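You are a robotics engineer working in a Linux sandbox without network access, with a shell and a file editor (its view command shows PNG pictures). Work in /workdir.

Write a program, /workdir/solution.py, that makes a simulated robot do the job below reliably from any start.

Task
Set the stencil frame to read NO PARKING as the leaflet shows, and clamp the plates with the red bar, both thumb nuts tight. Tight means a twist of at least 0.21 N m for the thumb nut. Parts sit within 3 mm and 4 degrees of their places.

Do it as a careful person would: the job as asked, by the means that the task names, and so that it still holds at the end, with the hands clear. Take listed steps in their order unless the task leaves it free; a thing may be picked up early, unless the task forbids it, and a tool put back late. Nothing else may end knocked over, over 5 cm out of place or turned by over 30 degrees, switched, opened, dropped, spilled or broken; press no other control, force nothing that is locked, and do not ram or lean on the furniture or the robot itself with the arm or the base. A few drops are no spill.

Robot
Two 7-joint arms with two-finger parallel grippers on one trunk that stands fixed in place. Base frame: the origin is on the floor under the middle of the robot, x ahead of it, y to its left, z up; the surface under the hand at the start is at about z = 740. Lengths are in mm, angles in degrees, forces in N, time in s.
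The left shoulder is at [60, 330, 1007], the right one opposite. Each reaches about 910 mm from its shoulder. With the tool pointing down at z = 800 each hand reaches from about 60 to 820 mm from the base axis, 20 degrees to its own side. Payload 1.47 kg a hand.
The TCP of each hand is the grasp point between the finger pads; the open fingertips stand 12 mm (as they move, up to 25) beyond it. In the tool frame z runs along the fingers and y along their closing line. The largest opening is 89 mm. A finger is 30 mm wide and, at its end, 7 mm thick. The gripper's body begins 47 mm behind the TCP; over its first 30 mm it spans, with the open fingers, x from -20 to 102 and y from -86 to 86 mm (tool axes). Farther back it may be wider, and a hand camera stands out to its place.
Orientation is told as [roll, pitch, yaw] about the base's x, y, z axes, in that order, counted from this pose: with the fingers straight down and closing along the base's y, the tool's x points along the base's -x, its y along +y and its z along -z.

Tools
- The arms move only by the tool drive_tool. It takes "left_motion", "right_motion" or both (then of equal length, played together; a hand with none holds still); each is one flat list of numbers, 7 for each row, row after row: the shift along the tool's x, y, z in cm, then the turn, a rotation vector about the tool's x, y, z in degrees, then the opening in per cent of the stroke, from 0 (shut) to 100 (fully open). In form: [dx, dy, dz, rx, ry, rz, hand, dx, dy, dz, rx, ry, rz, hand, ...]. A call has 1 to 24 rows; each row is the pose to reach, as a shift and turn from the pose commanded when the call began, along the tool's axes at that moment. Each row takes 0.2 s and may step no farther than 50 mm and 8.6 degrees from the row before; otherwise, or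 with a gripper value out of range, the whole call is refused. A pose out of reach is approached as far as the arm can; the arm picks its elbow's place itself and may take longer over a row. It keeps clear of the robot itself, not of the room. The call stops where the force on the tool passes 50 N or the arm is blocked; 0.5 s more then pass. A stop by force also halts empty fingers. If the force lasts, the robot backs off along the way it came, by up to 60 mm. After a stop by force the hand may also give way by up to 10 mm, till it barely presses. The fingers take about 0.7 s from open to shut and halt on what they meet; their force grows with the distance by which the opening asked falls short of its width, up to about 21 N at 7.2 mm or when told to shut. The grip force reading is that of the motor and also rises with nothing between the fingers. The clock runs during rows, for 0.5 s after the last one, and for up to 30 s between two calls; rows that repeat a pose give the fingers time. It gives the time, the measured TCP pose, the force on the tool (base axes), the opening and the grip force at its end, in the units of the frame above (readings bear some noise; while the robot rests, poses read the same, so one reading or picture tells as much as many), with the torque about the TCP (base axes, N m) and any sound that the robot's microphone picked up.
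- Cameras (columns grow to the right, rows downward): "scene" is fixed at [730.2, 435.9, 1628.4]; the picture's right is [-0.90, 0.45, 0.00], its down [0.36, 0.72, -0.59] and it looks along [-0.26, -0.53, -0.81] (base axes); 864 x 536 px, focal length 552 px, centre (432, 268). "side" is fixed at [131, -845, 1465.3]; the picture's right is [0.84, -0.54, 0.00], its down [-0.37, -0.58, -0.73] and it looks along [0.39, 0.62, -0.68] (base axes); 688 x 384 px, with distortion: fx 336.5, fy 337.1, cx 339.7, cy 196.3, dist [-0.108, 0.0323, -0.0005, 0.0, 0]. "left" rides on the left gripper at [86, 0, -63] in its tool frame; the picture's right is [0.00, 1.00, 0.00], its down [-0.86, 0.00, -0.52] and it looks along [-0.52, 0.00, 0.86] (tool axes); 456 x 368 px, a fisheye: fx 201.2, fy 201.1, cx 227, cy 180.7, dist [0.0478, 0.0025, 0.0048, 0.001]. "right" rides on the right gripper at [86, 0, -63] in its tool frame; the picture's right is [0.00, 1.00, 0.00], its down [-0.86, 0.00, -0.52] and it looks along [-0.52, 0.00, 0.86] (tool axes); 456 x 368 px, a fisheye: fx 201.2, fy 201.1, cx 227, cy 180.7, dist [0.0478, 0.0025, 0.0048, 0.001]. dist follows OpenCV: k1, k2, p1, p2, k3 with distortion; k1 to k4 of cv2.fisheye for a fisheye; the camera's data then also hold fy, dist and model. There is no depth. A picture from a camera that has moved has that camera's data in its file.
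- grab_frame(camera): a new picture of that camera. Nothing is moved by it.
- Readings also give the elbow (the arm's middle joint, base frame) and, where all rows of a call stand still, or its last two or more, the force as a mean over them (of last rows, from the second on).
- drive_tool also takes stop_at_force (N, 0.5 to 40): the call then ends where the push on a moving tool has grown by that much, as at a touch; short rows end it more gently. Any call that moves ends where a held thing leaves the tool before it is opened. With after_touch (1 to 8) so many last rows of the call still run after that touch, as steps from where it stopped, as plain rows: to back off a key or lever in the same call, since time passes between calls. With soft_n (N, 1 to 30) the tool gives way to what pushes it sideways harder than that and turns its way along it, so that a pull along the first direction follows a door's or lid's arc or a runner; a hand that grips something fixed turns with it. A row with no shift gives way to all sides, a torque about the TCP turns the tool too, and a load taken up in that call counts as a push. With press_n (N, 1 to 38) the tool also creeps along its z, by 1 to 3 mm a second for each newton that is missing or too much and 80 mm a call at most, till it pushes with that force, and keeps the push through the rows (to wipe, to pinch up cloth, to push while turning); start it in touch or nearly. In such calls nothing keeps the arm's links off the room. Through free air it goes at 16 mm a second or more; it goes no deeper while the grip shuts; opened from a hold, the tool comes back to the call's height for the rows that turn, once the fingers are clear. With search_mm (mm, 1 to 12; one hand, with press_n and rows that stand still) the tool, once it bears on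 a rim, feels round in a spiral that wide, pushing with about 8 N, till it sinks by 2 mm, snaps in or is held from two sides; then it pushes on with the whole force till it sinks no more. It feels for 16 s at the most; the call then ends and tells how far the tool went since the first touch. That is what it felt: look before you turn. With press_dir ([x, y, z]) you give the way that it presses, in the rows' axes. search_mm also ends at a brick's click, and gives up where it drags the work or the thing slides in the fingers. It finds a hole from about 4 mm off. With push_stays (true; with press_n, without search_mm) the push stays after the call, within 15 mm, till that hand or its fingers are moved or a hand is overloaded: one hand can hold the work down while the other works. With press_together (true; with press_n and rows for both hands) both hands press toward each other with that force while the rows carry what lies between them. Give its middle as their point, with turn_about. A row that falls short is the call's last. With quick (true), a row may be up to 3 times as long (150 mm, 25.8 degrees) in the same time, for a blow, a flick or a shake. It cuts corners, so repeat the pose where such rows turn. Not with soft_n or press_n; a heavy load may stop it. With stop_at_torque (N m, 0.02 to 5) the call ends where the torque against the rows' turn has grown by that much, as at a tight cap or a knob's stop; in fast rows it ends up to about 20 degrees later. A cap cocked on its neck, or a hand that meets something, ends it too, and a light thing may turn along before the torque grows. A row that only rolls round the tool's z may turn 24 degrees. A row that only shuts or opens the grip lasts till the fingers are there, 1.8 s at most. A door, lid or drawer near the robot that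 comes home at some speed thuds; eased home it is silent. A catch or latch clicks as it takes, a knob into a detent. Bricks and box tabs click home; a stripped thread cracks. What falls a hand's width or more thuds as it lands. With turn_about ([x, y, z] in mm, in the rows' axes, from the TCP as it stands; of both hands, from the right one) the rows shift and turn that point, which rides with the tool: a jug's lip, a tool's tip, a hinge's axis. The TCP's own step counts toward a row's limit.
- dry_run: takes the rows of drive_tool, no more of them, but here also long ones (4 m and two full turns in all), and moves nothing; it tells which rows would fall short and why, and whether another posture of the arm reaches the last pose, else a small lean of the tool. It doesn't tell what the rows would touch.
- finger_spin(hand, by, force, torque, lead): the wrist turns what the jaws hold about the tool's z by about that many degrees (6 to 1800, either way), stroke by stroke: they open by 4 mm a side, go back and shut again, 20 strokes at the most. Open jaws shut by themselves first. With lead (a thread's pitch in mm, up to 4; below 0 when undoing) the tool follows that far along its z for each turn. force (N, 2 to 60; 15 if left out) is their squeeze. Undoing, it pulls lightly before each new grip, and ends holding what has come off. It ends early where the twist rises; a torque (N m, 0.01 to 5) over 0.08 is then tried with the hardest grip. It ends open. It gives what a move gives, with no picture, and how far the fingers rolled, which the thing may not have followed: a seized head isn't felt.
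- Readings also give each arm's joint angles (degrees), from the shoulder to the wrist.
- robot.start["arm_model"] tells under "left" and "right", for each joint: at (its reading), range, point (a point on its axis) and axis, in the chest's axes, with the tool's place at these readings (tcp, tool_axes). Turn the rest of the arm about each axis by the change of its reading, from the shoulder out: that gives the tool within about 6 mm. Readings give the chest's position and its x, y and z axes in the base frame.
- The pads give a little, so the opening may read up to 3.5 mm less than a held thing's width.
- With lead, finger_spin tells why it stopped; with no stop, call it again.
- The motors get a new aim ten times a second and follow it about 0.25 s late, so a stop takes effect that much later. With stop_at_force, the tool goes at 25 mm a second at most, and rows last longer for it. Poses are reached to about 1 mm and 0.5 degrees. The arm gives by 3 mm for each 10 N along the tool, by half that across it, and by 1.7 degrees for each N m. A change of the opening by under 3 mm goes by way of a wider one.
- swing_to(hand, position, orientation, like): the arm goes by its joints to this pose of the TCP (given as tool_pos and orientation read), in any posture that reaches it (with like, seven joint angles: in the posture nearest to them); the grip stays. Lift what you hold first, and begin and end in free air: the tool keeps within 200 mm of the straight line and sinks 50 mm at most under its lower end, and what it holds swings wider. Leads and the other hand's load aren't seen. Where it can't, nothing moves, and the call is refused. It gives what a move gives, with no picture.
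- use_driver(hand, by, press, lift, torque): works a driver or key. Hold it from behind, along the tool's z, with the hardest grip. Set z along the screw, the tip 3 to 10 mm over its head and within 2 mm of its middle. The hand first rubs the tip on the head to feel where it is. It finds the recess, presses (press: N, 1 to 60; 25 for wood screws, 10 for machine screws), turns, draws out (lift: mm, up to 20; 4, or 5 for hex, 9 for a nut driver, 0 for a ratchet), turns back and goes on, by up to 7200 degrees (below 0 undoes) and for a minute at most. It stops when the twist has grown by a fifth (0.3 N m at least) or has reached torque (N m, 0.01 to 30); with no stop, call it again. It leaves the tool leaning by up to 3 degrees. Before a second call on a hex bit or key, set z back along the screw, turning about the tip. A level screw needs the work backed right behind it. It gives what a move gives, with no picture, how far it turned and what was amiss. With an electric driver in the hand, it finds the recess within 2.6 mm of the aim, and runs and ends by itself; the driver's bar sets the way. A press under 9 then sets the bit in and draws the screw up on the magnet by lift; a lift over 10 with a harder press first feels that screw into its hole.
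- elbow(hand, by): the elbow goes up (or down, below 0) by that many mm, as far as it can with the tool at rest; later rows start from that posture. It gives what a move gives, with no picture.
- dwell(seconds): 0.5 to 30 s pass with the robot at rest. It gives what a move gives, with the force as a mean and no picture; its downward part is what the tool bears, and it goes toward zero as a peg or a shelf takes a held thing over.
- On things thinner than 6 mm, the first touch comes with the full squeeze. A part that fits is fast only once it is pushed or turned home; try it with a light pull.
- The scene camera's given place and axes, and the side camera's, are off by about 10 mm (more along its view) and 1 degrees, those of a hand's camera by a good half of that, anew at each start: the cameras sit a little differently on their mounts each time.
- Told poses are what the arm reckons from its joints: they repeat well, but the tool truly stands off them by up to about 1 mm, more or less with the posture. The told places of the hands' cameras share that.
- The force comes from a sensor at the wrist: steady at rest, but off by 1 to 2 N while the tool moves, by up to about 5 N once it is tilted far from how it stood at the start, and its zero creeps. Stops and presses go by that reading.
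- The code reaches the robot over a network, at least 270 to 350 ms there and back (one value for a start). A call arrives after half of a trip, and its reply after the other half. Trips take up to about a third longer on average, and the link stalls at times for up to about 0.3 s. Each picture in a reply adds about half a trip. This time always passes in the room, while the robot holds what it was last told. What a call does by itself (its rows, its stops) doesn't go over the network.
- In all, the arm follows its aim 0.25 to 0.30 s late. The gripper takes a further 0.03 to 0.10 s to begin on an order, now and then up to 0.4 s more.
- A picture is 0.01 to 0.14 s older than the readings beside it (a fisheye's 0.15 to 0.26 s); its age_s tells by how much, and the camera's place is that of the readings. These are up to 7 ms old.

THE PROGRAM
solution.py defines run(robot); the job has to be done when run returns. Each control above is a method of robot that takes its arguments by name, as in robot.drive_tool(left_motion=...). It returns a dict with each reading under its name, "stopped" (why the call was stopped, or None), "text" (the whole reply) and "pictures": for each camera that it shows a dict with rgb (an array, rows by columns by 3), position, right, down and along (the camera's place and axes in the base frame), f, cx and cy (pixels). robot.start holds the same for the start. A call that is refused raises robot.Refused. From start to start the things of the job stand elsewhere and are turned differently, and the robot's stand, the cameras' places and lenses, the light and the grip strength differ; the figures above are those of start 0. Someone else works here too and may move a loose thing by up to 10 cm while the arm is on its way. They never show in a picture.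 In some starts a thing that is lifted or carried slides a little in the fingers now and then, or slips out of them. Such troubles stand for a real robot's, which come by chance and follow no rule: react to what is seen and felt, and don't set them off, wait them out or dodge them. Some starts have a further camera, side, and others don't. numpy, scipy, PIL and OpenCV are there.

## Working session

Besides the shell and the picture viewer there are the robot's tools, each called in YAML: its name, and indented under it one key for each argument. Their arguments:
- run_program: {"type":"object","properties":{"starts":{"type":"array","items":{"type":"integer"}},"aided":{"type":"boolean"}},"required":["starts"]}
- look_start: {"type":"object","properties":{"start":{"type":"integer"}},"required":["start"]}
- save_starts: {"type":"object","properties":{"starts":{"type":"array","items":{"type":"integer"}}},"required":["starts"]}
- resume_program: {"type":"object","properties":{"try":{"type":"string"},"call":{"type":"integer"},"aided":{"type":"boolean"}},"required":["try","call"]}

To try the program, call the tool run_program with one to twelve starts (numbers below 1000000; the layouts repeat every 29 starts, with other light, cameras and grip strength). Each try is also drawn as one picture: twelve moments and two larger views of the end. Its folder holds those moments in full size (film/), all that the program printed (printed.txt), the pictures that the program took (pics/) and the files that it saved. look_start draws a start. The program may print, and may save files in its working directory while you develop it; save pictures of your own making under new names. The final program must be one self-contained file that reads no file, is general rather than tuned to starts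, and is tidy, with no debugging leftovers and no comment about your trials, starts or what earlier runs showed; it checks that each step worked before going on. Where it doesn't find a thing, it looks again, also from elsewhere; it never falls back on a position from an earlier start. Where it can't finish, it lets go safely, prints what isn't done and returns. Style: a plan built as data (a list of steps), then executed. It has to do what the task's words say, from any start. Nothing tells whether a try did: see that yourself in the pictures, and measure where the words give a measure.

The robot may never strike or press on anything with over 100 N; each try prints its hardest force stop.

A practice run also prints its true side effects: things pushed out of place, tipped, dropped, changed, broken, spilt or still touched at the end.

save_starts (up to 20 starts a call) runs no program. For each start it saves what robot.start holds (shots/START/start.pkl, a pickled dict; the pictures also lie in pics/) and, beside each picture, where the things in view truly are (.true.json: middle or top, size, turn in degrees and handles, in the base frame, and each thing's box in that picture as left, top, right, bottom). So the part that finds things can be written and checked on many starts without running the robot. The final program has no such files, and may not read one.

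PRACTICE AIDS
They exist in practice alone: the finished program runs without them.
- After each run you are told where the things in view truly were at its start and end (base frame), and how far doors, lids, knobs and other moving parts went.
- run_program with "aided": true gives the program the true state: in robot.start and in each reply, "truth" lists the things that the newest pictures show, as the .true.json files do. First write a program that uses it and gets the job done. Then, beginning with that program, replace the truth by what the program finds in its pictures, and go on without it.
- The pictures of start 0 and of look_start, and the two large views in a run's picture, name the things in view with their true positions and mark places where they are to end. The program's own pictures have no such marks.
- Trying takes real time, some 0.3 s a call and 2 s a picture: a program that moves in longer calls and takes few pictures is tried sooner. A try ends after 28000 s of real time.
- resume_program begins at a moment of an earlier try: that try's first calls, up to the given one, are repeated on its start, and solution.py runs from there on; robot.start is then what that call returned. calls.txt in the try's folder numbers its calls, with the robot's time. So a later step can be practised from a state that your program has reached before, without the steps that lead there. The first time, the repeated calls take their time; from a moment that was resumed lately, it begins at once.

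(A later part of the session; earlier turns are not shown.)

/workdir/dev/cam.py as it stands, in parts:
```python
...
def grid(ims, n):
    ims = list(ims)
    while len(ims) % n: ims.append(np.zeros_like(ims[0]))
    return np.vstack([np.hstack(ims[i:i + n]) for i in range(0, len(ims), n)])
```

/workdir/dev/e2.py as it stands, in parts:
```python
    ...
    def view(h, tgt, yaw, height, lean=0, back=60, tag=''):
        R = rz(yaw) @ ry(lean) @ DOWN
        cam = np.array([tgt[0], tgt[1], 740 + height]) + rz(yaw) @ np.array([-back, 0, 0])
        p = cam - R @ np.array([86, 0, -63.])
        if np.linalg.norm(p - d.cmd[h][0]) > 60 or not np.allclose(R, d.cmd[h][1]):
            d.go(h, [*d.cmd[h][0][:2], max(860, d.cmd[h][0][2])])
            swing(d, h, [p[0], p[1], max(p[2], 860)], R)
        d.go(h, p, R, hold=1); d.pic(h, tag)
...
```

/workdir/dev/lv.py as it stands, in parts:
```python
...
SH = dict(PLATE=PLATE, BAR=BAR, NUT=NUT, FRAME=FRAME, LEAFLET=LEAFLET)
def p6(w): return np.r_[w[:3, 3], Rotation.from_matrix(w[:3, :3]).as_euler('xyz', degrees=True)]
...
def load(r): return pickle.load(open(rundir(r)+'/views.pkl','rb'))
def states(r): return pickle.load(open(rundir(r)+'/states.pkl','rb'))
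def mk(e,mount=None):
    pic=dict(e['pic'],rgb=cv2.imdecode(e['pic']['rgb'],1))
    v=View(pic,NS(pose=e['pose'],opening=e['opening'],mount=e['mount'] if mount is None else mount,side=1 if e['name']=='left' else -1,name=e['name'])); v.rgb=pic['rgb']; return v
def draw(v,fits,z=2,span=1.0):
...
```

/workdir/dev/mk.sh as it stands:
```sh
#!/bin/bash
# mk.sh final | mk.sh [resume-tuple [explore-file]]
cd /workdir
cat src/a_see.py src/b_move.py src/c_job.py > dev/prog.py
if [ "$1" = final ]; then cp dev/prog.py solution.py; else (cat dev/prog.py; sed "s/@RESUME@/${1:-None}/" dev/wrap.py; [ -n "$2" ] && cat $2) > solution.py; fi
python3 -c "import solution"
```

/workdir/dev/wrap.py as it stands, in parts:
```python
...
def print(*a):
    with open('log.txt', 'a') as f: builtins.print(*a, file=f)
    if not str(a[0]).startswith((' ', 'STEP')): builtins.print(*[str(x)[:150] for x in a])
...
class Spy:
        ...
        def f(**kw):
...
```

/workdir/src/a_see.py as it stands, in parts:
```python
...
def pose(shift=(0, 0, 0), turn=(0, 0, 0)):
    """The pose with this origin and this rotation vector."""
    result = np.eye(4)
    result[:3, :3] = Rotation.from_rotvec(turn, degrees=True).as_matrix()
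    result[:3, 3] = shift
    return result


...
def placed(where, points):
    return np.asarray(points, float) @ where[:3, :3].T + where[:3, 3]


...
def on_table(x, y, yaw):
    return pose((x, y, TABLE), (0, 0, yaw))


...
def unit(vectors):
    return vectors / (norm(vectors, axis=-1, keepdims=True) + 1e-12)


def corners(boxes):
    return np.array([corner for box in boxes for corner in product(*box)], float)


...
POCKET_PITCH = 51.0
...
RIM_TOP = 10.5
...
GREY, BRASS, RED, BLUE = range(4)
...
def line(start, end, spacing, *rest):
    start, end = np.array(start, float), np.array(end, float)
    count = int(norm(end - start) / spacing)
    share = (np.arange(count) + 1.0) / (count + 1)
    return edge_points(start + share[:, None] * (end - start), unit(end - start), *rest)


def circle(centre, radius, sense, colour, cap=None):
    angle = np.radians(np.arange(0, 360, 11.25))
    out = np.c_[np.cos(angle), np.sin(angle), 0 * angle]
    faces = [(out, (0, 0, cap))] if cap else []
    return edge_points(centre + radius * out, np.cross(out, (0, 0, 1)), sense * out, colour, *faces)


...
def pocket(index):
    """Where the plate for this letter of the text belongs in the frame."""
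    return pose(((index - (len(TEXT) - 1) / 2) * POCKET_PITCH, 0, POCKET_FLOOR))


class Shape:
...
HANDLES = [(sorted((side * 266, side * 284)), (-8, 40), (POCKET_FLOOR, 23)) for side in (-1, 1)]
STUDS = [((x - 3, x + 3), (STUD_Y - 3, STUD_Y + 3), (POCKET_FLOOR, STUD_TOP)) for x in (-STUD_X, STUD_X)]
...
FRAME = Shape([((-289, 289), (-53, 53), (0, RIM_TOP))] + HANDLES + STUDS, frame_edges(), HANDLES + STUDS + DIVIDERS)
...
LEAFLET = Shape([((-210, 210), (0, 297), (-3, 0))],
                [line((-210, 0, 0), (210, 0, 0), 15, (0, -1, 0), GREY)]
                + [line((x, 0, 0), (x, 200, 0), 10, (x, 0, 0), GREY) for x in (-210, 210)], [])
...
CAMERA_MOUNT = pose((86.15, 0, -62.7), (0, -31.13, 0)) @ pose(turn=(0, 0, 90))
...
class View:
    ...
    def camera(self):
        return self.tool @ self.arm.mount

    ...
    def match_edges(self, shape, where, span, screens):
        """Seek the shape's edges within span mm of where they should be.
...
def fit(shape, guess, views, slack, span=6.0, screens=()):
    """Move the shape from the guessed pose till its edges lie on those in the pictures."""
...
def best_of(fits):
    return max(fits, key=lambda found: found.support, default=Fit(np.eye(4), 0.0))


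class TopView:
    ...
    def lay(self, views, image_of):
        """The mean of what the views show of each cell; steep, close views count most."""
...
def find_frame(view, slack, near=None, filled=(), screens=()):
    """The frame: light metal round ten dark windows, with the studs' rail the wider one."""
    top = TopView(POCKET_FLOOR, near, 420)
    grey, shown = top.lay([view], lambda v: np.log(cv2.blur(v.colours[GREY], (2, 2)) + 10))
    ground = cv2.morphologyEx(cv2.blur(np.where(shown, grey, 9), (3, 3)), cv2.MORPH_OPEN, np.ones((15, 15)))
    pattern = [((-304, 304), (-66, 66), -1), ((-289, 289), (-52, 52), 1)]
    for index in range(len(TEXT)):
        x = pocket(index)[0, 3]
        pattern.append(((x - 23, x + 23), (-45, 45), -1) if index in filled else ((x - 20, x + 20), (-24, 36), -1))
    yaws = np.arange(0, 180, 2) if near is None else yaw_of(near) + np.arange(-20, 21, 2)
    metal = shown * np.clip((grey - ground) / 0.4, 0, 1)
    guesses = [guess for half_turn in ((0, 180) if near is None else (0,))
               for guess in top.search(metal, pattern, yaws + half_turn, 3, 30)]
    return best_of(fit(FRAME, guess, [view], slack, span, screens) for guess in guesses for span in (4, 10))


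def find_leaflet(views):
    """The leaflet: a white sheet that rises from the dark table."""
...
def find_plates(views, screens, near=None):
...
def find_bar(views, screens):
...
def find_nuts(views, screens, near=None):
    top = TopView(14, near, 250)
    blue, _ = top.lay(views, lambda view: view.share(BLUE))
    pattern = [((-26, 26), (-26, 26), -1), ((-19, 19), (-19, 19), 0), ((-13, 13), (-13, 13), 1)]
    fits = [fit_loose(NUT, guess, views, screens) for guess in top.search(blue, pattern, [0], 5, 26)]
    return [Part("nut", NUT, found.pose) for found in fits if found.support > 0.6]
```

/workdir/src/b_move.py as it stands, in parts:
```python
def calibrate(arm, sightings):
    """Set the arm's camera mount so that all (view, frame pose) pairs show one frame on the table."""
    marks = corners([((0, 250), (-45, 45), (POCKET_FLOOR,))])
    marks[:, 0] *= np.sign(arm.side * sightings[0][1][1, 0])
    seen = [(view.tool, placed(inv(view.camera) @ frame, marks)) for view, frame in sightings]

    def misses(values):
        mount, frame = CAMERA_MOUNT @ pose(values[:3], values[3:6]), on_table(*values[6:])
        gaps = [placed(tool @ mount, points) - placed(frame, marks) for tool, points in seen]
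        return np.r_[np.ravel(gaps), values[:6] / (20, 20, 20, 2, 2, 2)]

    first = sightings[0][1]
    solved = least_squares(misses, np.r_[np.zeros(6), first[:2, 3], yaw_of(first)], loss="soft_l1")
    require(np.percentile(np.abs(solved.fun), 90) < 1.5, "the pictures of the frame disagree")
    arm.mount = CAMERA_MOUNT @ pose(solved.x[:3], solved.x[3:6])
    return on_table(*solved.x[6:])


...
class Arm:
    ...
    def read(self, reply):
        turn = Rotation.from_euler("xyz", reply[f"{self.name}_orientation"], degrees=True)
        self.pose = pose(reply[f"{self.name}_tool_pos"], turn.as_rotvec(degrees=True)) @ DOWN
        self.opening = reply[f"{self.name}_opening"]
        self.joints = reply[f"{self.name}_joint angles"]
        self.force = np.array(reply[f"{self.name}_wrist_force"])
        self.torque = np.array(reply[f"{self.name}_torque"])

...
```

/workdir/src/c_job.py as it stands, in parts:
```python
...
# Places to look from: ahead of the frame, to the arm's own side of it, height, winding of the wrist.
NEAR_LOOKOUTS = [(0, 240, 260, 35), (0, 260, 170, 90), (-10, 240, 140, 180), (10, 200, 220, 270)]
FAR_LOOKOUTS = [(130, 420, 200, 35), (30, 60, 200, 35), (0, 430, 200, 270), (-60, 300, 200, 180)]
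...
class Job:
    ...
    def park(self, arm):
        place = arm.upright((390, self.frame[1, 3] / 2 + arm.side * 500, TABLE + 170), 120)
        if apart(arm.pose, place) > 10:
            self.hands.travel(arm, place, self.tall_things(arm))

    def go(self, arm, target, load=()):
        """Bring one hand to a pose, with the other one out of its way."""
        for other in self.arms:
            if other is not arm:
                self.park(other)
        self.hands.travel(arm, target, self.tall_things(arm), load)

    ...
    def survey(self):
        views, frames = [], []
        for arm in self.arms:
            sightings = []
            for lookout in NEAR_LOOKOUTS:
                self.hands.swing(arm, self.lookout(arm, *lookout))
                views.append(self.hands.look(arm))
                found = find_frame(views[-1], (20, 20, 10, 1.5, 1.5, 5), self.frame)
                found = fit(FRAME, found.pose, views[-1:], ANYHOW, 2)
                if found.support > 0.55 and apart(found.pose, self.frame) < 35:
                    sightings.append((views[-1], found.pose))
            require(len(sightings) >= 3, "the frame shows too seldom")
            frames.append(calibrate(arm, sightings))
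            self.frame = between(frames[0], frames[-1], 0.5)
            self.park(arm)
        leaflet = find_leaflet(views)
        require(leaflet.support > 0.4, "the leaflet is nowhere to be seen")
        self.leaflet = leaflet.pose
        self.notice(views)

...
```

View /workdir/v/a.png

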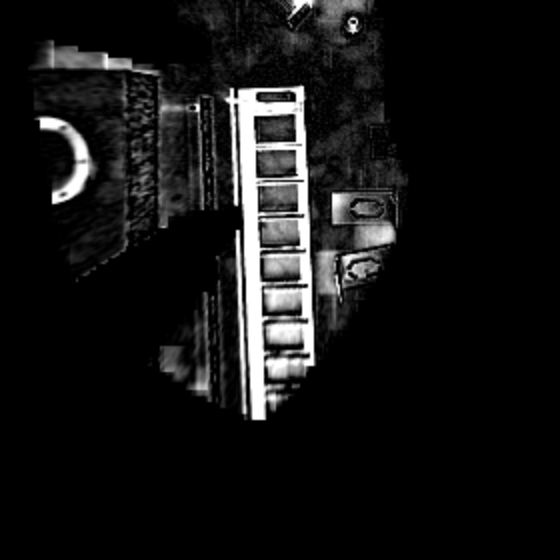

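```bash
cd /workdir && python3 - <<'E'
s=open('src/a_see.py').read()
s=s.replace('''    grey, shown = top.lay([view], lambda v: np.log(cv2.blur(v.colours[GREY], (2, 2)) + 10))
    ground = cv2.morphologyEx(cv2.blur(np.where(shown, grey, 9), (3, 3)), cv2.MORPH_OPEN, np.ones((15, 15)))
''','''    grey, shown = top.lay([view], lambda v: 40 * np.log(cv2.blur(v.colours[GREY], (2, 2)) + 10))
    ground = cv2.medianBlur(np.where(shown, grey, np.percentile(grey[shown], 40)).astype(np.uint8), 71)
''')
s=s.replace("(grey - ground) / 0.4","(grey - ground) / 16")
s=s.replace('''    return best_of(fit(FRAME, guess, [view], slack, span, screens) for guess in guesses for span in (4, 10))
''','''    rough = best_of(fit(FRAME, guess, [view], slack, span, screens) for guess in guesses for span in (4, 10))
    shifts = POCKET_PITCH * np.arange(-2, 2.1, 0.25)
    return best_of(fit(FRAME, rough.pose @ pose((shift, 0, 0)), [view], slack, 5, screens) for shift in shifts)
''')
open('src/a_see.py','w').write(s)
s=open('src/b_move.py').read()
s=s.replace('''        gaps = [placed(tool @ mount, points) - placed(frame, marks) for tool, points in seen]
''','''        gaps = [200 * (unit(placed(inv(tool @ mount) @ frame, marks)) - sights) for tool, sights in seen]
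''')
s=s.replace("seen = [(view.tool, placed(inv(view.camera) @ frame, marks))","seen = [(view.tool, unit(placed(inv(view.camera) @ frame, marks)))")
s=s.replace("corners([((0, 250), (-45, 45)","corners([((-50, 100, 190, 280), (-45, 45)")
open('src/b_move.py','w').write(s)
E
dev/mk.sh; python3 dev/t1.py | awk '{print}' | python3 -c "
import sys,re
for l in sys.stdin:
    m=re.findall(r'\| (\S+) \[([^\]]*)\]',l)
    if any(float(a)<0.6 or max(abs(float(x)) for x in b.split())>20 for a,b in m): print(l,end='')
print(l)"
cat > dev/t5.py <<'E'
from lv import *
import prog,time
L=load('007'); F=on_table(388,-145,-92.3)
ols=prog.least_squares
def ls(*a,**k):
    r=ols(*a,**k); print(r.x,np.percentile(abs(r.fun),[50,90,100])); return r
prog.least_squares=ls
V=[]
for a in (34,38,42,46):
    S=[]
    for e in L[a:a+4]:
        v=mk(e,CAMERA_MOUNT); t=time.time(); f=find_frame(v,(20,20,10,1.5,1.5,5),F); S.append((v,f.pose)); print(round(f.support,2),end=' ')
    calibrate(v.arm,S)
    for w,_ in S: w.arm.mount=v.arm.mount; V.append(w)
print(time.time()-t)
V=V[8:]; lf=find_leaflet(V); print(lf.support,p6(lf.pose)); scr=[(lf.pose,LEAFLET.boxes)]
for p in find_plates(V,scr)+find_nuts(V,scr)+find_bar(V,scr): print(p.name,p6(p.pose))
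print(time.time()-t)
E
python3 dev/t5.py
```

```text
19 [551.0, -25.0, 758.0] | 0.76 [-2.5  2.6 -7.7 -0.3] | 0.67 [ -0.  -21.9  10.6   0.6] 2.2s
34 [560.0, -144.0, 758.0] | 0.75 [ 0.   7.7  4.5 -0.1] | 0.51 [ 11.7 -16.1   4.3   1.1] 2.2s
[ 0.017  0.033  0.106 -0.006 -0.013 -0.003] [0.281 0.294 0.289 0.048 0.054 0.055]

0.87 1.0 1.0 0.84 [  -0.09    4.75   -6.81   -0.96   -0.47    0.51  384.98 -145.13  -92.85] [0.08 0.33 0.63]
0.91 1.0 0.94 0.82 [   0.64   -5.44    2.56   -0.14   -0.11   -0.14  388.43 -144.68  -92.21] [0.07 0.19 0.57]
0.86 1.0 1.0 0.85 [  -0.83    4.47   -7.12   -1.     -0.15   -0.06  387.94 -145.3   -92.12] [0.08 0.31 0.65]
0.91 1.0 0.95 0.84 [   1.51   -5.53    2.52   -0.18   -0.45    0.37  390.99 -144.48  -92.83] [0.06 0.19 0.77]
0.8406696319580078
0.8741258741258742 [ 687.7  -181.69  743.23   60.85   -0.11  -80.4 ]
I [ 389.19 -566.04  739.43   -0.06    0.    -48.37]
N [510.99 211.06 739.91  -0.06   0.04 176.04]
R [589.91  57.85 740.11  -0.    -0.05  20.91]
G [ 523.98 -170.37  740.42    0.03   -0.06   77.62]
  [732.22 122.73 740.24  -0.06   0.02  79.78]
A [ 571.41 -358.18  739.74   -0.04    0.02  -94.57]
N [ 649.3  -471.47  740.91    0.03   -0.06   -1.49]
P [354.5  285.55 740.05   0.03   0.08 -20.11]
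O [ 515.27 -257.14  739.94   -0.04    0.01  -92.27]
K [563.25 -85.86 739.78   0.03  -0.05 -85.31]
nut [ 497.14 -520.79  740.43    0.01   -0.01   -0.  ]
nut [233.5   30.7  739.84  -0.     0.01  -0.  ]
bar [ 287.25 -133.    739.28    0.08   -0.     88.29]
5.860139608383179
```

```bash
cd /workdir && python3 - <<'E'
s=open('src/c_job.py').read()
s=s.replace("[(0, 240, 260, 35), (0, 260, 170, 90), (-10, 240, 140, 180), (10, 200, 220, 270)]","[(20, 150, 260, 35), (10, 40, 200, 270), (-10, 240, 140, 180), (20, 400, 190, 90)]")
s=s.replace('''            sightings = []
''','''            sightings = []
            self.make_room(arm)
''')
s=s.replace('''            self.park(arm)
        leaflet''','''        leaflet''')
s=s.replace('''    def go(self, arm, target, load=()):
        """Bring one hand to a pose, with the other one out of its way."""
        for other in self.arms:
            if other is not arm:
                self.park(other)
''','''    def make_room(self, arm):
        for other in self.arms:
            if other is not arm:
                self.park(other)

    def go(self, arm, target, load=()):
        self.make_room(arm)
''')
open('src/c_job.py','w').write(s)
E
dev/mk.sh
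```

```text
(no output)
```

run_program:
  starts: [0]
  aided: true

```text
start 0: the program ran to its end; ended at 535 s after 314 calls; force stops 0; side effects: none; picture: runs/008_start0/film.png
truly, at the start (base frame, mm): stencil frame middle [388.0, -145.0, 758.0], turned -92.0 degrees; letter n plate middle [511.0, 211.0, 750.0], turned 176.0 degrees; letter o plate middle [514.0, -256.0, 750.0], turned -91.0 degrees; blank plate middle [732.0, 123.0, 750.0], turned 80.0 degrees; letter p plate middle [354.0, 286.0, 750.0], turned -20.0 degrees; letter a plate middle [571.0, -357.0, 750.0], turned -94.0 degrees; letter r plate middle [589.0, 58.0, 750.0], turned 21.0 degrees; letter k plate middle [563.0, -85.0, 750.0], turned -85.0 degrees; letter i plate middle [392.0, -566.0, 750.0], turned -48.0 degrees; letter n plate middle [651.0, -470.0, 750.0], turned -1.0 degrees; letter g plate middle [521.0, -169.0, 750.0], turned 78.0 degrees; clamp bar middle [287.0, -134.0, 748.0], turned -92.0 degrees; thumb nut middle [234.0, 31.0, 749.0], turned 154.0 degrees; thumb nut middle [499.0, -520.0, 749.0], turned -150.0 degrees; leaflet middle [781.0, -164.0, 873.0], turned -80.0 degrees
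truly, at the end (base frame, mm): stencil frame middle [388.0, -145.0, 758.0], turned -92.0 degrees; letter n plate middle [396.0, 84.0, 755.0], turned -92.0 degrees; letter o plate middle [395.0, 33.0, 755.0], turned -92.0 degrees; blank plate middle [393.0, -18.0, 755.0], turned -92.0 degrees; letter p plate middle [391.0, -69.0, 755.0], turned -93.0 degrees; letter a plate middle [390.0, -120.0, 755.0], turned -92.0 degrees; letter r plate middle [387.0, -170.0, 755.0], turned -92.0 degrees; letter k plate middle [386.0, -221.0, 758.0], turned -92.0 degrees; letter i plate middle [392.0, -566.0, 750.0], turned -48.0 degrees; letter n plate middle [651.0, -470.0, 750.0], turned -1.0 degrees; letter g plate middle [521.0, -169.0, 750.0], turned 78.0 degrees; clamp bar middle [287.0, -134.0, 748.0], turned -92.0 degrees; thumb nut middle [234.0, 31.0, 749.0], turned 154.0 degrees; thumb nut middle [499.0, -520.0, 749.0], turned -150.0 degrees; leaflet middle [781.0, -164.0, 873.0], turned -80.0 degrees
set plate 2, 'O': the plate does not lie in its pocket
set plate 5, 'A': the plate does not lie in its pocket
set plate 5, 'A': the plate does not lie in its pocket
set plate 5, 'A': the plate does not lie in its pocket
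set plate 6, 'R': the plate does not lie in its pocket
set plate 6, 'R': the plate does not lie in its pocket
set plate 6, 'R': the plate does not lie in its pocket
set plate 6, 'R': the plate does not lie in its pocket
set plate 7, 'K': the plate does not lie in its pocket
set plate 7, 'K': the plate does not lie in its pocket
set plate 7, 'K': the plate does not lie in its pocket
set plate 7, 'K': the plate does not lie in its pocket
set plate 7, 'K': the plate does not lie in its pocket
set plate 7, 'K': the plate does not lie in its pocket
GAVE UP
```

```bash
cd /workdir; grep -E "^STEP|mounts|^ frame" runs/008_start0/log.txt; awk '/STEP 8/{f=1} f' runs/008_start0/log.txt | grep -v "joints allow" | sed -E 's/ q\[[^]]*\]//; s/ +/ /g' | head -52 | cut -c1-230
```

```text
STEP 0 find the frame after call 0 t=0.0 real=0
STEP 1 find the parts after call 4 t=4.3 real=17
 mounts [-1.28  3.8  -6.81 -1.08 -0.05 -0.01] [ 1.21 -4.21  2.98  0.14 -0.21 -0.24]
 frame [ 387.55 -145.22  740.      0.      0.    -92.1 ] leaflet [ 686.57 -181.5   744.55   60.35    0.19  -79.62]
STEP 2 set plate 1, 'N' after call 22 t=55.6 real=101
STEP 3 set plate 2, 'O' after call 37 t=89.8 real=153
STEP 4 set plate 3, ' ' after call 68 t=147.1 real=247
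STEP 5 set plate 4, 'P' after call 84 t=179.1 real=298
STEP 6 set plate 5, 'A' after call 98 t=202.7 real=341
STEP 7 set plate 6, 'R' after call 157 t=298.1 real=504
STEP 8 set plate 7, 'K' after call 229 t=410.9 real=702
STEP 8 set plate 7, 'K' after call 229 t=410.9 real=702
 c230 t413.7 drive go>travel>follow r [606.4, -81.6, 819.2] [0.1, 0.2, -85.2] F[-0.5, -0.5, 0.2] T[0.07, -0.06, 0.01] o22.1/0.1 
 c231 view 52 right pick
 fit PLATE 1.00 d[ 0.04 1.12 -0.88 0.03 0.03 -0.1 ] at[563.5 -85.75 740.26 0.02 0.04 -85.25]
 fit PLATE 0.73 d[ 0. -1.16 -0.8 -0.01 -0.04 -0.16] at[563.54 -85.7 740.33 -0. -0.05 94.69]
 fit PLATE 0.77 d[-4.02 -1.17 -7.41 -1.06 4.29 0.41] at[563.89 -89.72 733.72 -1.03 4.28 95.22]
 fit PLATE 0.80 d[ -9.63 -0.14 -15.81 -1.18 12.36 0.55] at[564.47 -95.28 724.52 -1.14 12.32 95.12]
 c232 t415.8 drive pick>move>follow r [606.3, -82.2, 793.3] [0.0, 0.2, -85.2] F[0.0, -0.3, 0.0] T[0.05, 0.01, 0.01] o22.1/0.1 
 c233 t418.7 drive fetch>pick>lower r [607.4, -82.8, 773.6] [0.0, 0.2, -85.2] F[0.1, -0.4, 0.5] T[0.06, -0.01, 0.0] o22.1/0.0 
 c234 t420.4 drive fetch>pick>set_grip r [607.0, -82.7, 773.1] [-0.2, -0.1, -85.2] F[0.1, -0.7, 0.4] T[0.06, -0.01, 0.01] o2.6/17.3 
 c235 t422.0 drive lift>move>follow r [607.1, -82.8, 818.6] [-0.1, 0.0, -85.3] F[0.0, -0.5, -0.4] T[0.07, -0.01, 0.0] o2.6/17.8 
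 c236 t424.3 drive go>travel>follow r [427.7, -224.1, 821.8] [-0.6, -0.1, -92.0] F[-0.2, -0.3, -0.5] T[0.05, -0.04, 0.0] o2.6/18.2 
 c237 view 53 right carry
 fit PLATE 1.00 d[-0.06 0.45 -0.1 -0.19 -0.25 0.16] at[ 384.6 -221.54 789.22 -0.57 -0.2 -91.84]
 fit FRAME 0.98 d[-1.99 1.22 0.47 -0.01 0.11 0.04] at[ 388.84 -143.28 740.47 -0.01 0.11 -92.06]
 c238 t426.2 drive set_plate>move>follow r [429.4, -221.9, 805.7] [0.3, 0.1, -91.9] F[-0.1, -0.4, -0.4] T[0.06, -0.04, 0.0] o2.6/18.0 
 c239 t427.4 drive set_plate>move>follow r [429.2, -222.3, 788.3] [0.1, 0.0, -92.4] F[-0.1, -0.4, -0.5] T[0.05, -0.05, 0.01] o2.6/18.6 
 c240 t429.5 drive set_plate>lower r [430.2, -221.7, 784.0] [-0.2, 0.5, -92.4] F[-0.1, -0.5, 0.6] T[0.07, -0.02, 0.0] o2.6/17.9 STOP stopped in row 5 (right hand): the force on the tool changed by as much as was asked; the command
 c241 t431.0 drive set_plate>let_go>set_grip r [429.4, -222.1, 783.7] [-0.3, 0.5, -92.3] F[-0.4, 0.1, 0.4] T[-0.01, -0.06, 0.01] o13.9/0.0 
 c242 t432.7 drive lift>move>follow r [429.3, -222.0, 828.9] [-0.2, 0.5, -92.3] F[0.0, -0.3, 0.2] T[0.04, 0.0, 0.0] o13.9/0.0 
 c243 view 54 right set_plate
 fit PLATE 0.62 d[ 2.37 0.28 0.16 0.01 -0. -0.84] at[ 386.28 -222.11 744.48 -0.01 0.1 -92.9 ]
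 fit PLATE 0.99 d[-1.74 0.39 4.87 0.5 8.21 -0.55] at[ 386.54 -218.03 749.2 0.45 8.32 -92.59]
 fit FRAME 0.97 d[-1.38 1.2 0.29 -0.02 0.17 0.03] at[ 388.8 -143.89 740.29 -0.02 0.17 -92.06]
set plate 7, 'K': the plate does not lie in its pocket
 c244 t434.8 drive go>travel>follow r [430.2, -225.4, 827.5] [0.4, 8.2, -92.3] F[-0.2, -0.2, 0.1] T[0.03, -0.02, -0.01] o22.1/0.1 
 c245 view 55 right pick
 fit PLATE 1.00 d[ 0.34 -0.15 -0.04 -0.03 0.05 -0.04] at[ 386.38 -218.35 749.11 0.41 8.37 -92.62]
 fit PLATE 0.72 d[-0.54 0.15 -0.36 0.01 -0.02 0.02] at[ 386.37 -218.51 748.77 -0.44 -8.34 87.44]
 fit PLATE 0.79 d[-11.18 0.21 -16.28 0.62 11.48 -0.31] at[ 386.06 -226.72 731.47 0.19 3.17 87.08]
 fit PLATE 0.79 d[-10.63 0.06 -15.9 0.62 11.48 -0.33] at[ 386.06 -226.71 731.49 0.2 3.14 87.08]
 c246 t436.9 drive pick>move>follow r [428.6, -224.0, 802.0] [0.4, 8.1, -92.7] F[-0.3, -0.2, 0.3] T[0.03, -0.04, 0.0] o22.1/0.1 
 c247 t439.5 drive fetch>pick>lower r [429.5, -225.4, 782.0] [0.6, 8.6, -92.7] F[-0.2, -0.2, 0.5] T[0.01, -0.02, 0.0] o22.1/0.1 
 c248 t441.0 drive fetch>pick>set_grip r [429.4, -225.5, 782.1] [0.5, 8.6, -92.7] F[-0.3, -0.3, 0.5] T[0.05, 0.04, 0.01] o2.6/17.9 
 c249 t442.7 drive lift>move>follow r [429.7, -225.4, 826.6] [0.7, 8.6, -92.7] F[-0.2, 0.0, -0.6] T[-0.02, -0.05, 0.0] o2.6/18.0 
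 c250 t444.2 drive go>travel>follow r [428.0, -223.9, 822.7] [-0.1, 0.4, -92.2] F[-0.3, -0.3, -0.2] T[0.06, -0.09, 0.0] o2.6/18.1 
 c251 view 56 right carry
 fit PLATE 1.00 d[-0.14 0.59 -0.59 0.82 -0.74 0.61] at[ 385.19 -221.54 788.95 0.61 -0.52 -91.49]
 fit FRAME 0.98 d[-1.35 1.04 0.35 -0.01 0.07 0.04] at[ 388.64 -143.92 740.35 -0.01 0.07 -92.06]
 c252 t446.0 drive set_plate>move>follow r [429.2, -223.3, 804.5] [-0.5, 0.7, -92.7] F[-0.2, -0.4, -0.4] T[0.05, -0.07, 0.01] o2.6/18.5 
 c253 t447.3 drive set_plate>move>follow r [429.1, -223.0, 788.5] [-0.9, 1.3, -92.7] F[-0.2, -0.1, -0.2] T[0.01, -0.05, 0.01] o2.6/17.5 
 c254 t449.6 drive set_plate>lower r [429.2, -223.9, 779.3] [-1.0, 1.2, -92.6] F[-0.4, -1.1, 0.6] T[0.04, -0.05, 0.07] o3.3/17.8 STOP stopped in row 7 (right hand): the force on the tool changed by as much as was asked; the comman
 c255 t451.1 drive set_plate>let_go>set_grip r [428.7, -223.4, 779.5] [-0.7, 1.1, -93.0] F[-0.3, -0.4, 0.2] T[0.05, -0.05, 0.0] o13.9/0.1 
 c256 t452.9 drive lift>move>follow r [428.6, -223.5, 824.6] [-0.7, 1.1, -93.1] F[-0.2, 0.2, 0.5] T[-0.02, -0.04, 0.0] o13.9/0.0 
 c257 view 57 right set_plate
 fit PLATE 0.82 d[ 1.79 -0.33 0.56 -0.02 0.01 -0.6 ] at[ 385.5 -222.15 744.82 -0.03 0.07 -92.66]
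 fit PLATE 0.96 d[ 1.75 -0.26 1.56 0.29 2.98 -0.47] at[ 385.56 -222.11 745.82 0.27 3.04 -92.52]
 fit FRAME 0.99 d[-0.83 0.91 0.18 -0. 0.18 -0.03] at[ 388.49 -144.43 740.18 -0. 0.18 -92.12]
set plate 7, 'K': the plate does not lie in its pocket
 c258 t454.8 drive lift>move>follow r [428.6, -223.4, 829.6] [-0.7, 1.1, -93.0] F[-0.2, -0.2, 0.4] T[0.03, -0.03, 0.0] o13.9/0.1 
 c259 t456.1 drive go>travel>follow r [429.5, -223.7, 825.3] [0.2, -2.0, -92.4] F[-0.4, -0.2, 0.2] T[0.05, -0.06, 0.02] o22.1/0.1 
 c260 view 58 right pick
```

```bash
cd /workdir && cat > dev/zoom.py <<'E'
from lv import *
L=load(sys.argv[1]); ims=[]
x0,y0,x1,y1,z=map(int,sys.argv[2].split(','))
for i in sys.argv[3:]:
    e=L[int(i)]; best={}
    for f in e['fits']:
        if f[0] not in best or f[3]>=best[f[0]][3]: best[f[0]]=f
    ims.append(draw(mk(e),[(SH[f[0]],f[2],f[6]) for f in best.values()],z)[y0*z:y1*z,x0*z:x1*z])
cv2.imwrite('/workdir/v/a.png',np.hstack(ims))
E
python3 dev/zoom.py 008 60,0,290,300,3 53 54
```

```text
(no output)
```

View /workdir/v/a.png

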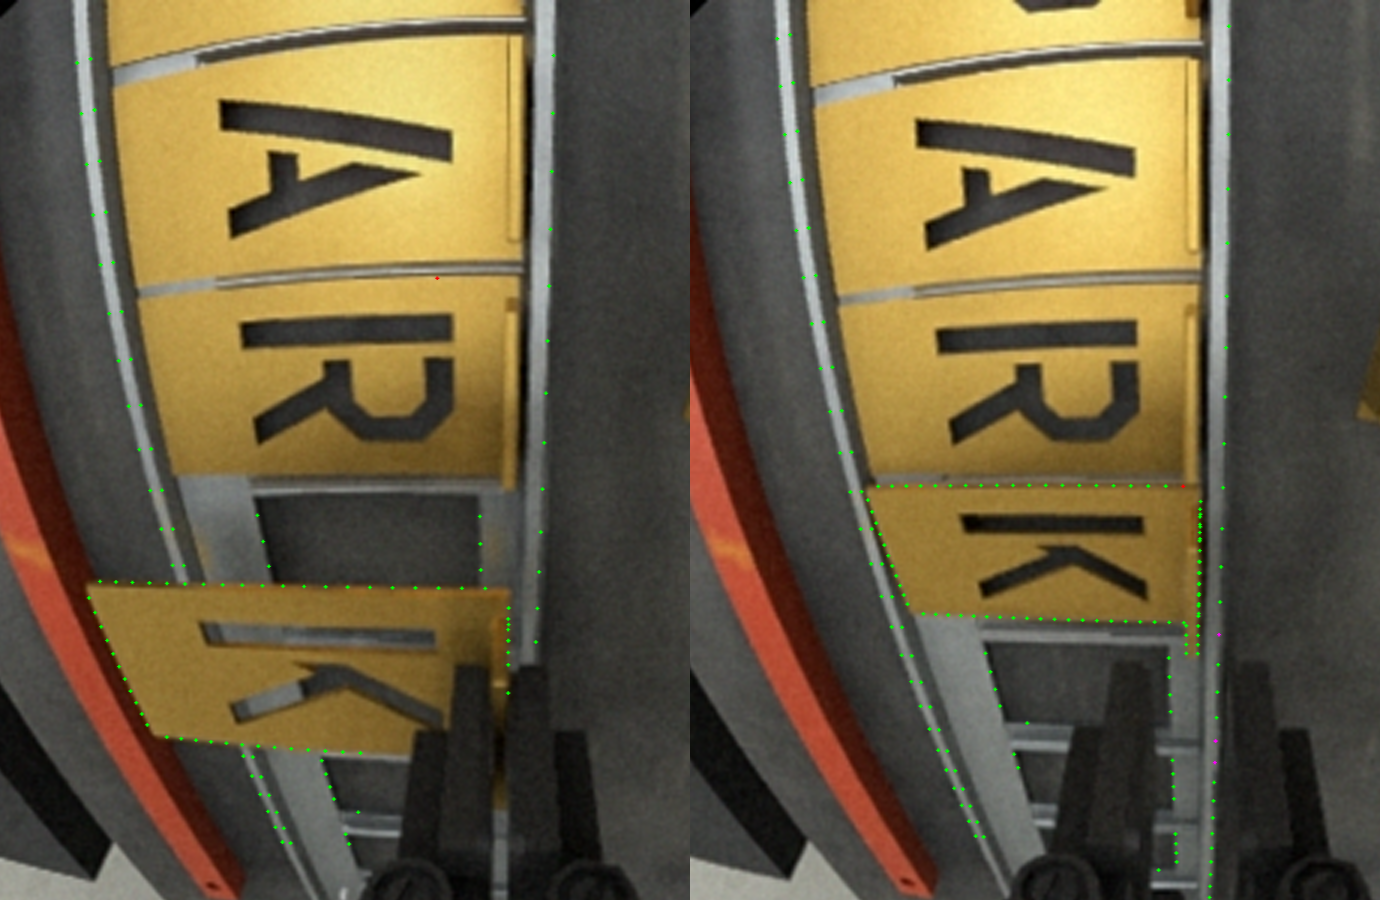

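```bash
cd /workdir && sed -n 238,240p runs/008_start0/calls.txt | cut -c1-300; grep -m1 STOP runs/008_start0/log.txt | sed 's/.*STOP//'; cat > dev/t6.py <<'E'
from lv import *
L=load('008'); S=states('008'); F=S[2]['frame']
def groups():
    G={}
    for i in range(10):
        w=placed(pocket(i),[(-20.5,-24.2,0),(20.5,-24.2,0),(20.5,36,0),(-20.5,36,0)])
        for n,a,b in zip(('foot','side','top','side'),w,np.roll(w,-1,0)): G[(n,i,tuple(a))]=line(a,b,5,np.cross((0,0,1),b-a),GREY)
    for x in range(-280,280,70):
        G[('lipin',x)]=line((x,-47.6,RIM_TOP),(x+70,-47.6,RIM_TOP),6,(0,1,0),GREY)
        for s in (-1,1): G[('lip%d'%s,x)]=line((x,s*51.3,RIM_TOP),(x+70,s*51.3,RIM_TOP),6,(0,s,0),GREY)
    for s in (-1,1): G[('end',s)]=line((s*289,-45,4),(s*289,45,4),3,(s,0,0),GREY)
    return G
G=groups(); D={}
thin=[((x-.1,x+.1),(-23,46),(4,9)) for x in 51*np.arange(-5,6)]
for e in L[2:]:
    ff=[f for f in e['fits'] if f[0]=='FRAME']
    if not ff: continue
    v=mk(e,S[2]['mounts'][e['name']=='right']); eye=placed(inv(F),v.camera[:3,3])
    for k,ed in G.items():
        m,miss,found=v.match_edges(Shape([], [ed],HANDLES+STUDS+thin),F,3,ff[0][6])
        if found.sum()<4: continue
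        o=unit(ed[0,6:9]); p=ed[:,:3].mean(0)
        if norm(eye-p)>290: continue
        D.setdefault(k[0],[]).append((-(eye-p)@o/(eye-p)[2],np.median((miss/(m[:,:3]@o))[found]),e['name']=='right'))
import matplotlib; matplotlib.use('Agg'); import matplotlib.pyplot as plt
fig,ax=plt.subplots(2,4,figsize=(14,6))
for a,(k,d) in zip(ax.ravel(),D.items()):
    d=np.array(d); a.scatter(d[:,0],d[:,1],c=d[:,2],s=8,cmap='bwr'); a.set_title(k); a.grid(); a.set_ylim(-3,3)
plt.tight_layout(); plt.savefig('v/a.png',dpi=80)
E
python3 dev/t6.py
```

```text
238 426.2 s drive_tool
239 427.4 s drive_tool
240 429.5 s drive_tool
 stopped in row 7 (left hand): the force on the tool changed by as much as was asked; the commanded pose now lies on the row's line, as far along as the tool gotTraceback (most recent call last):
  File "/workdir/dev/t6.py", line 25, in <module>
    import matplotlib; matplotlib.use('Agg'); import matplotlib.pyplot as plt
    ^^^^^^^^^^^^^^^^^
ModuleNotFoundError: No module named 'matplotlib'
```

View /workdir/v/a.png

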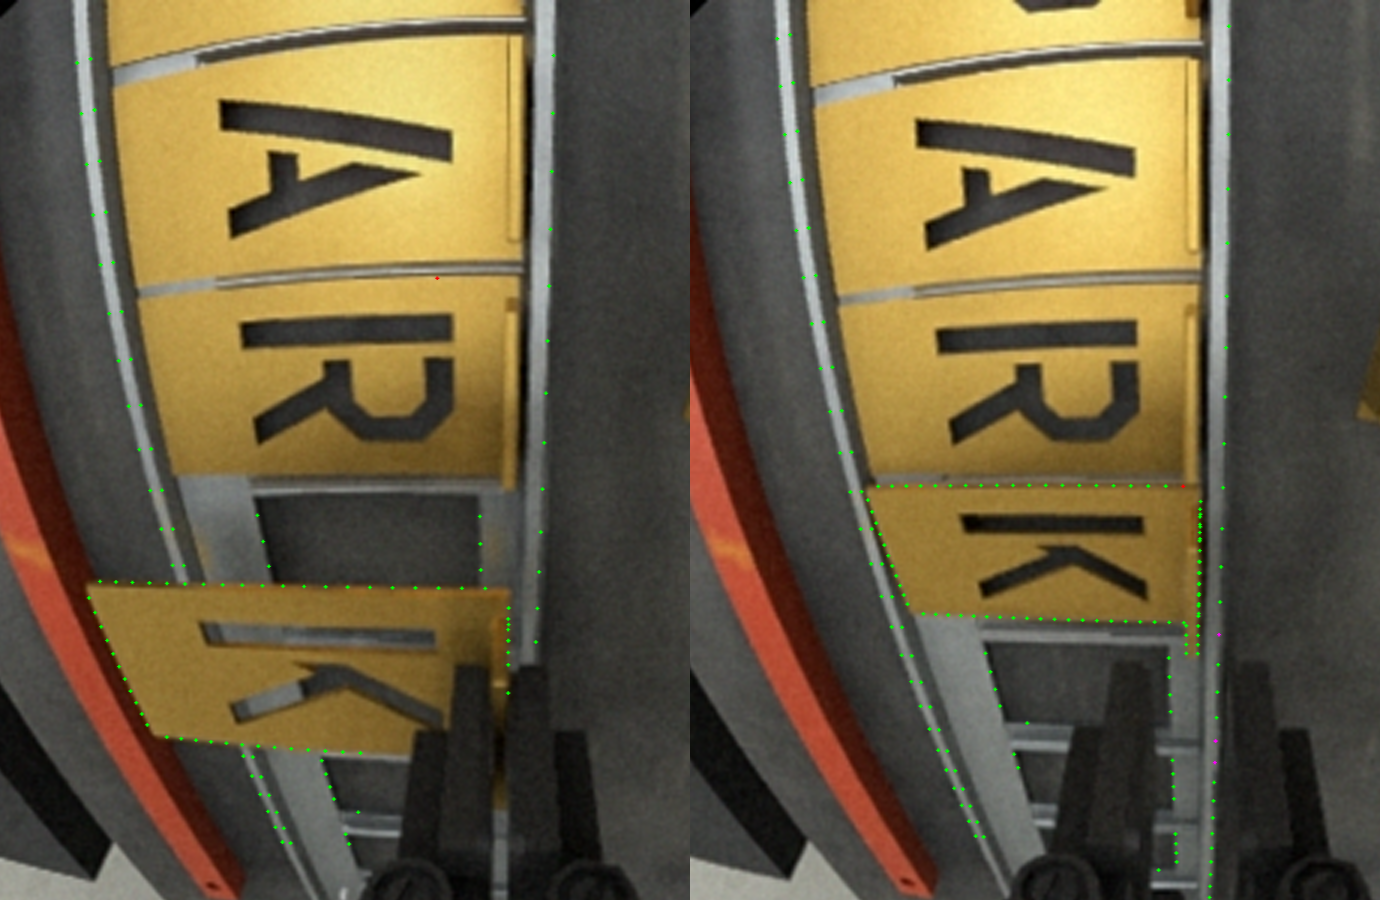

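```bash
cd /workdir && python3 - <<'E'
s=open('dev/t6.py').read()
s=s[:s.index('import matplotlib')]+'''ims=[]
for k,d in D.items():
    im=np.full((250,250,3),255,np.uint8)
    for g in range(-3,4): cv2.line(im,(0,125-40*g),(250,125-40*g),(200,200,200) if g else 0); cv2.line(im,(125+60*g,0),(125+60*g,250),(200,200,200) if g else 0)
    for x,y,c in d: cv2.circle(im,(int(125+60*x),int(125-40*y)),2,(0,0,255) if c else (255,0,0),-1)
    cv2.putText(im,k,(5,20),0,.6,(0,0,0)); cv2.rectangle(im,(0,0),(249,249),0); ims.append(im)
ims+=[0*im]*(8-len(ims)); cv2.imwrite('v/a.png',np.vstack([np.hstack(ims[:4]),np.hstack(ims[4:])]))
'''
open('dev/t6.py','w').write(s)
E
python3 dev/t6.py; grep -A1 "view .* pick" runs/008_start0/log.txt | grep -o "at\[.*" | head -20;  grep -B1 -A0 "let_go>set_grip" runs/008_start0/log.txt | grep lower | cut -c1-130 | head -20
```

```text
at[510.72 210.67 739.82  -0.12   0.01 176.12]
at[ 514.55 -257.04  740.2    -0.      0.08  -91.33]
at[394.71  33.18 745.81   0.08   2.65 -92.06]
at[732.16 123.28 739.79  -0.03   0.01  79.53]
at[355.07 285.02 740.2    0.08   0.07 -20.27]
at[ 571.31 -357.08  740.29    0.04    0.01  -93.91]
at[ 389.4  -118.24  749.13    0.36    8.59  -93.12]
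at[ 387.89 -119.23  746.45   -2.04    7.45  -90.95]
at[ 388.87 -120.06  745.29   -0.     -1.43  -92.22]
at[589.43  57.44 740.44  -0.07  -0.04  20.71]
at[ 387.04 -168.82  747.7    -1.36    7.61  -90.97]
at[ 388.14 -171.32  745.92    0.61    3.28  -92.42]
at[ 388.46 -168.25  748.98    0.41    8.35  -91.87]
at[ 388.   -168.14  749.24    0.37    8.14  -92.57]
at[563.5  -85.75 740.26   0.02   0.04 -85.25]
at[ 386.38 -218.35  749.11    0.41    8.37  -92.62]
at[ 385.91 -222.5   745.53    0.3     3.02  -92.21]
at[ 387.07 -218.83  749.31    0.56    8.12  -91.96]
at[ 386.37 -219.    748.85    0.16    8.29  -92.38]
at[ 386.91 -219.59  749.02    0.16    8.21  -92.12]
```

View /workdir/v/a.png

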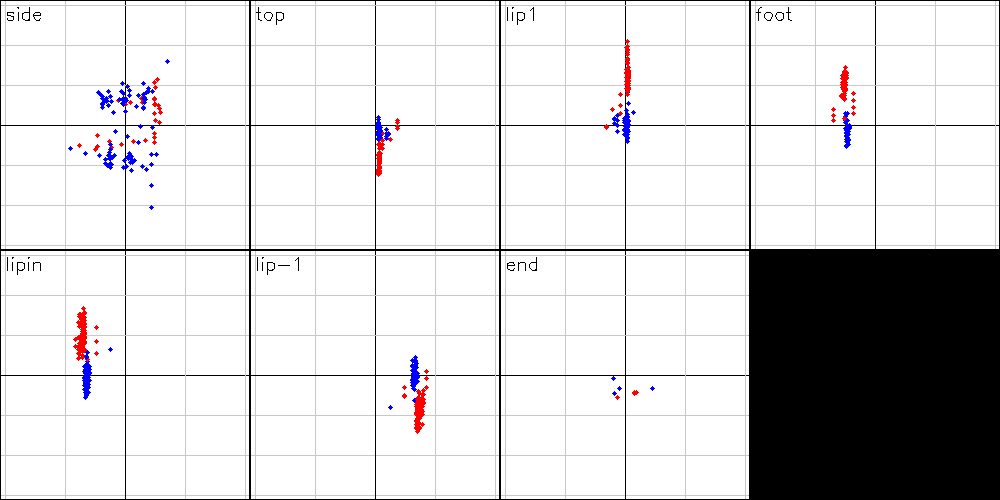

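```bash
cd /workdir && grep -E "^STEP|^set|view .* set_plate" runs/008_start0/log.txt | sed -n 24,42p | cut -c1-50 | tr '\n' ';'; python3 dev/zoom.py 008 95,80,255,230,5 51 57
```

```text
  c186 view 42 right set_plate;set plate 6, 'R': the plate does not lie in its po;  c201 view 45 right set_plate;set plate 6, 'R': the plate does not lie in its po;  c215 view 48 right set_plate;set plate 6, 'R': the plate does not lie in its po;  c229 view 51 right set_plate;STEP 8 set plate 7, 'K' after call 229 t=410.9 rea;  c243 view 54 right set_plate;set plate 7, 'K': the plate does not lie in its po;  c257 view 57 right set_plate;set plate 7, 'K': the plate does not lie in its po;  c272 view 60 right set_plate;set plate 7, 'K': the plate does not lie in its po;  c286 view 63 right set_plate;set plate 7, 'K': the plate does not lie in its po;  c300 view 66 right set_plate;set plate 7, 'K': the plate does not lie in its po;  c314 view 69 right set_plate;
```

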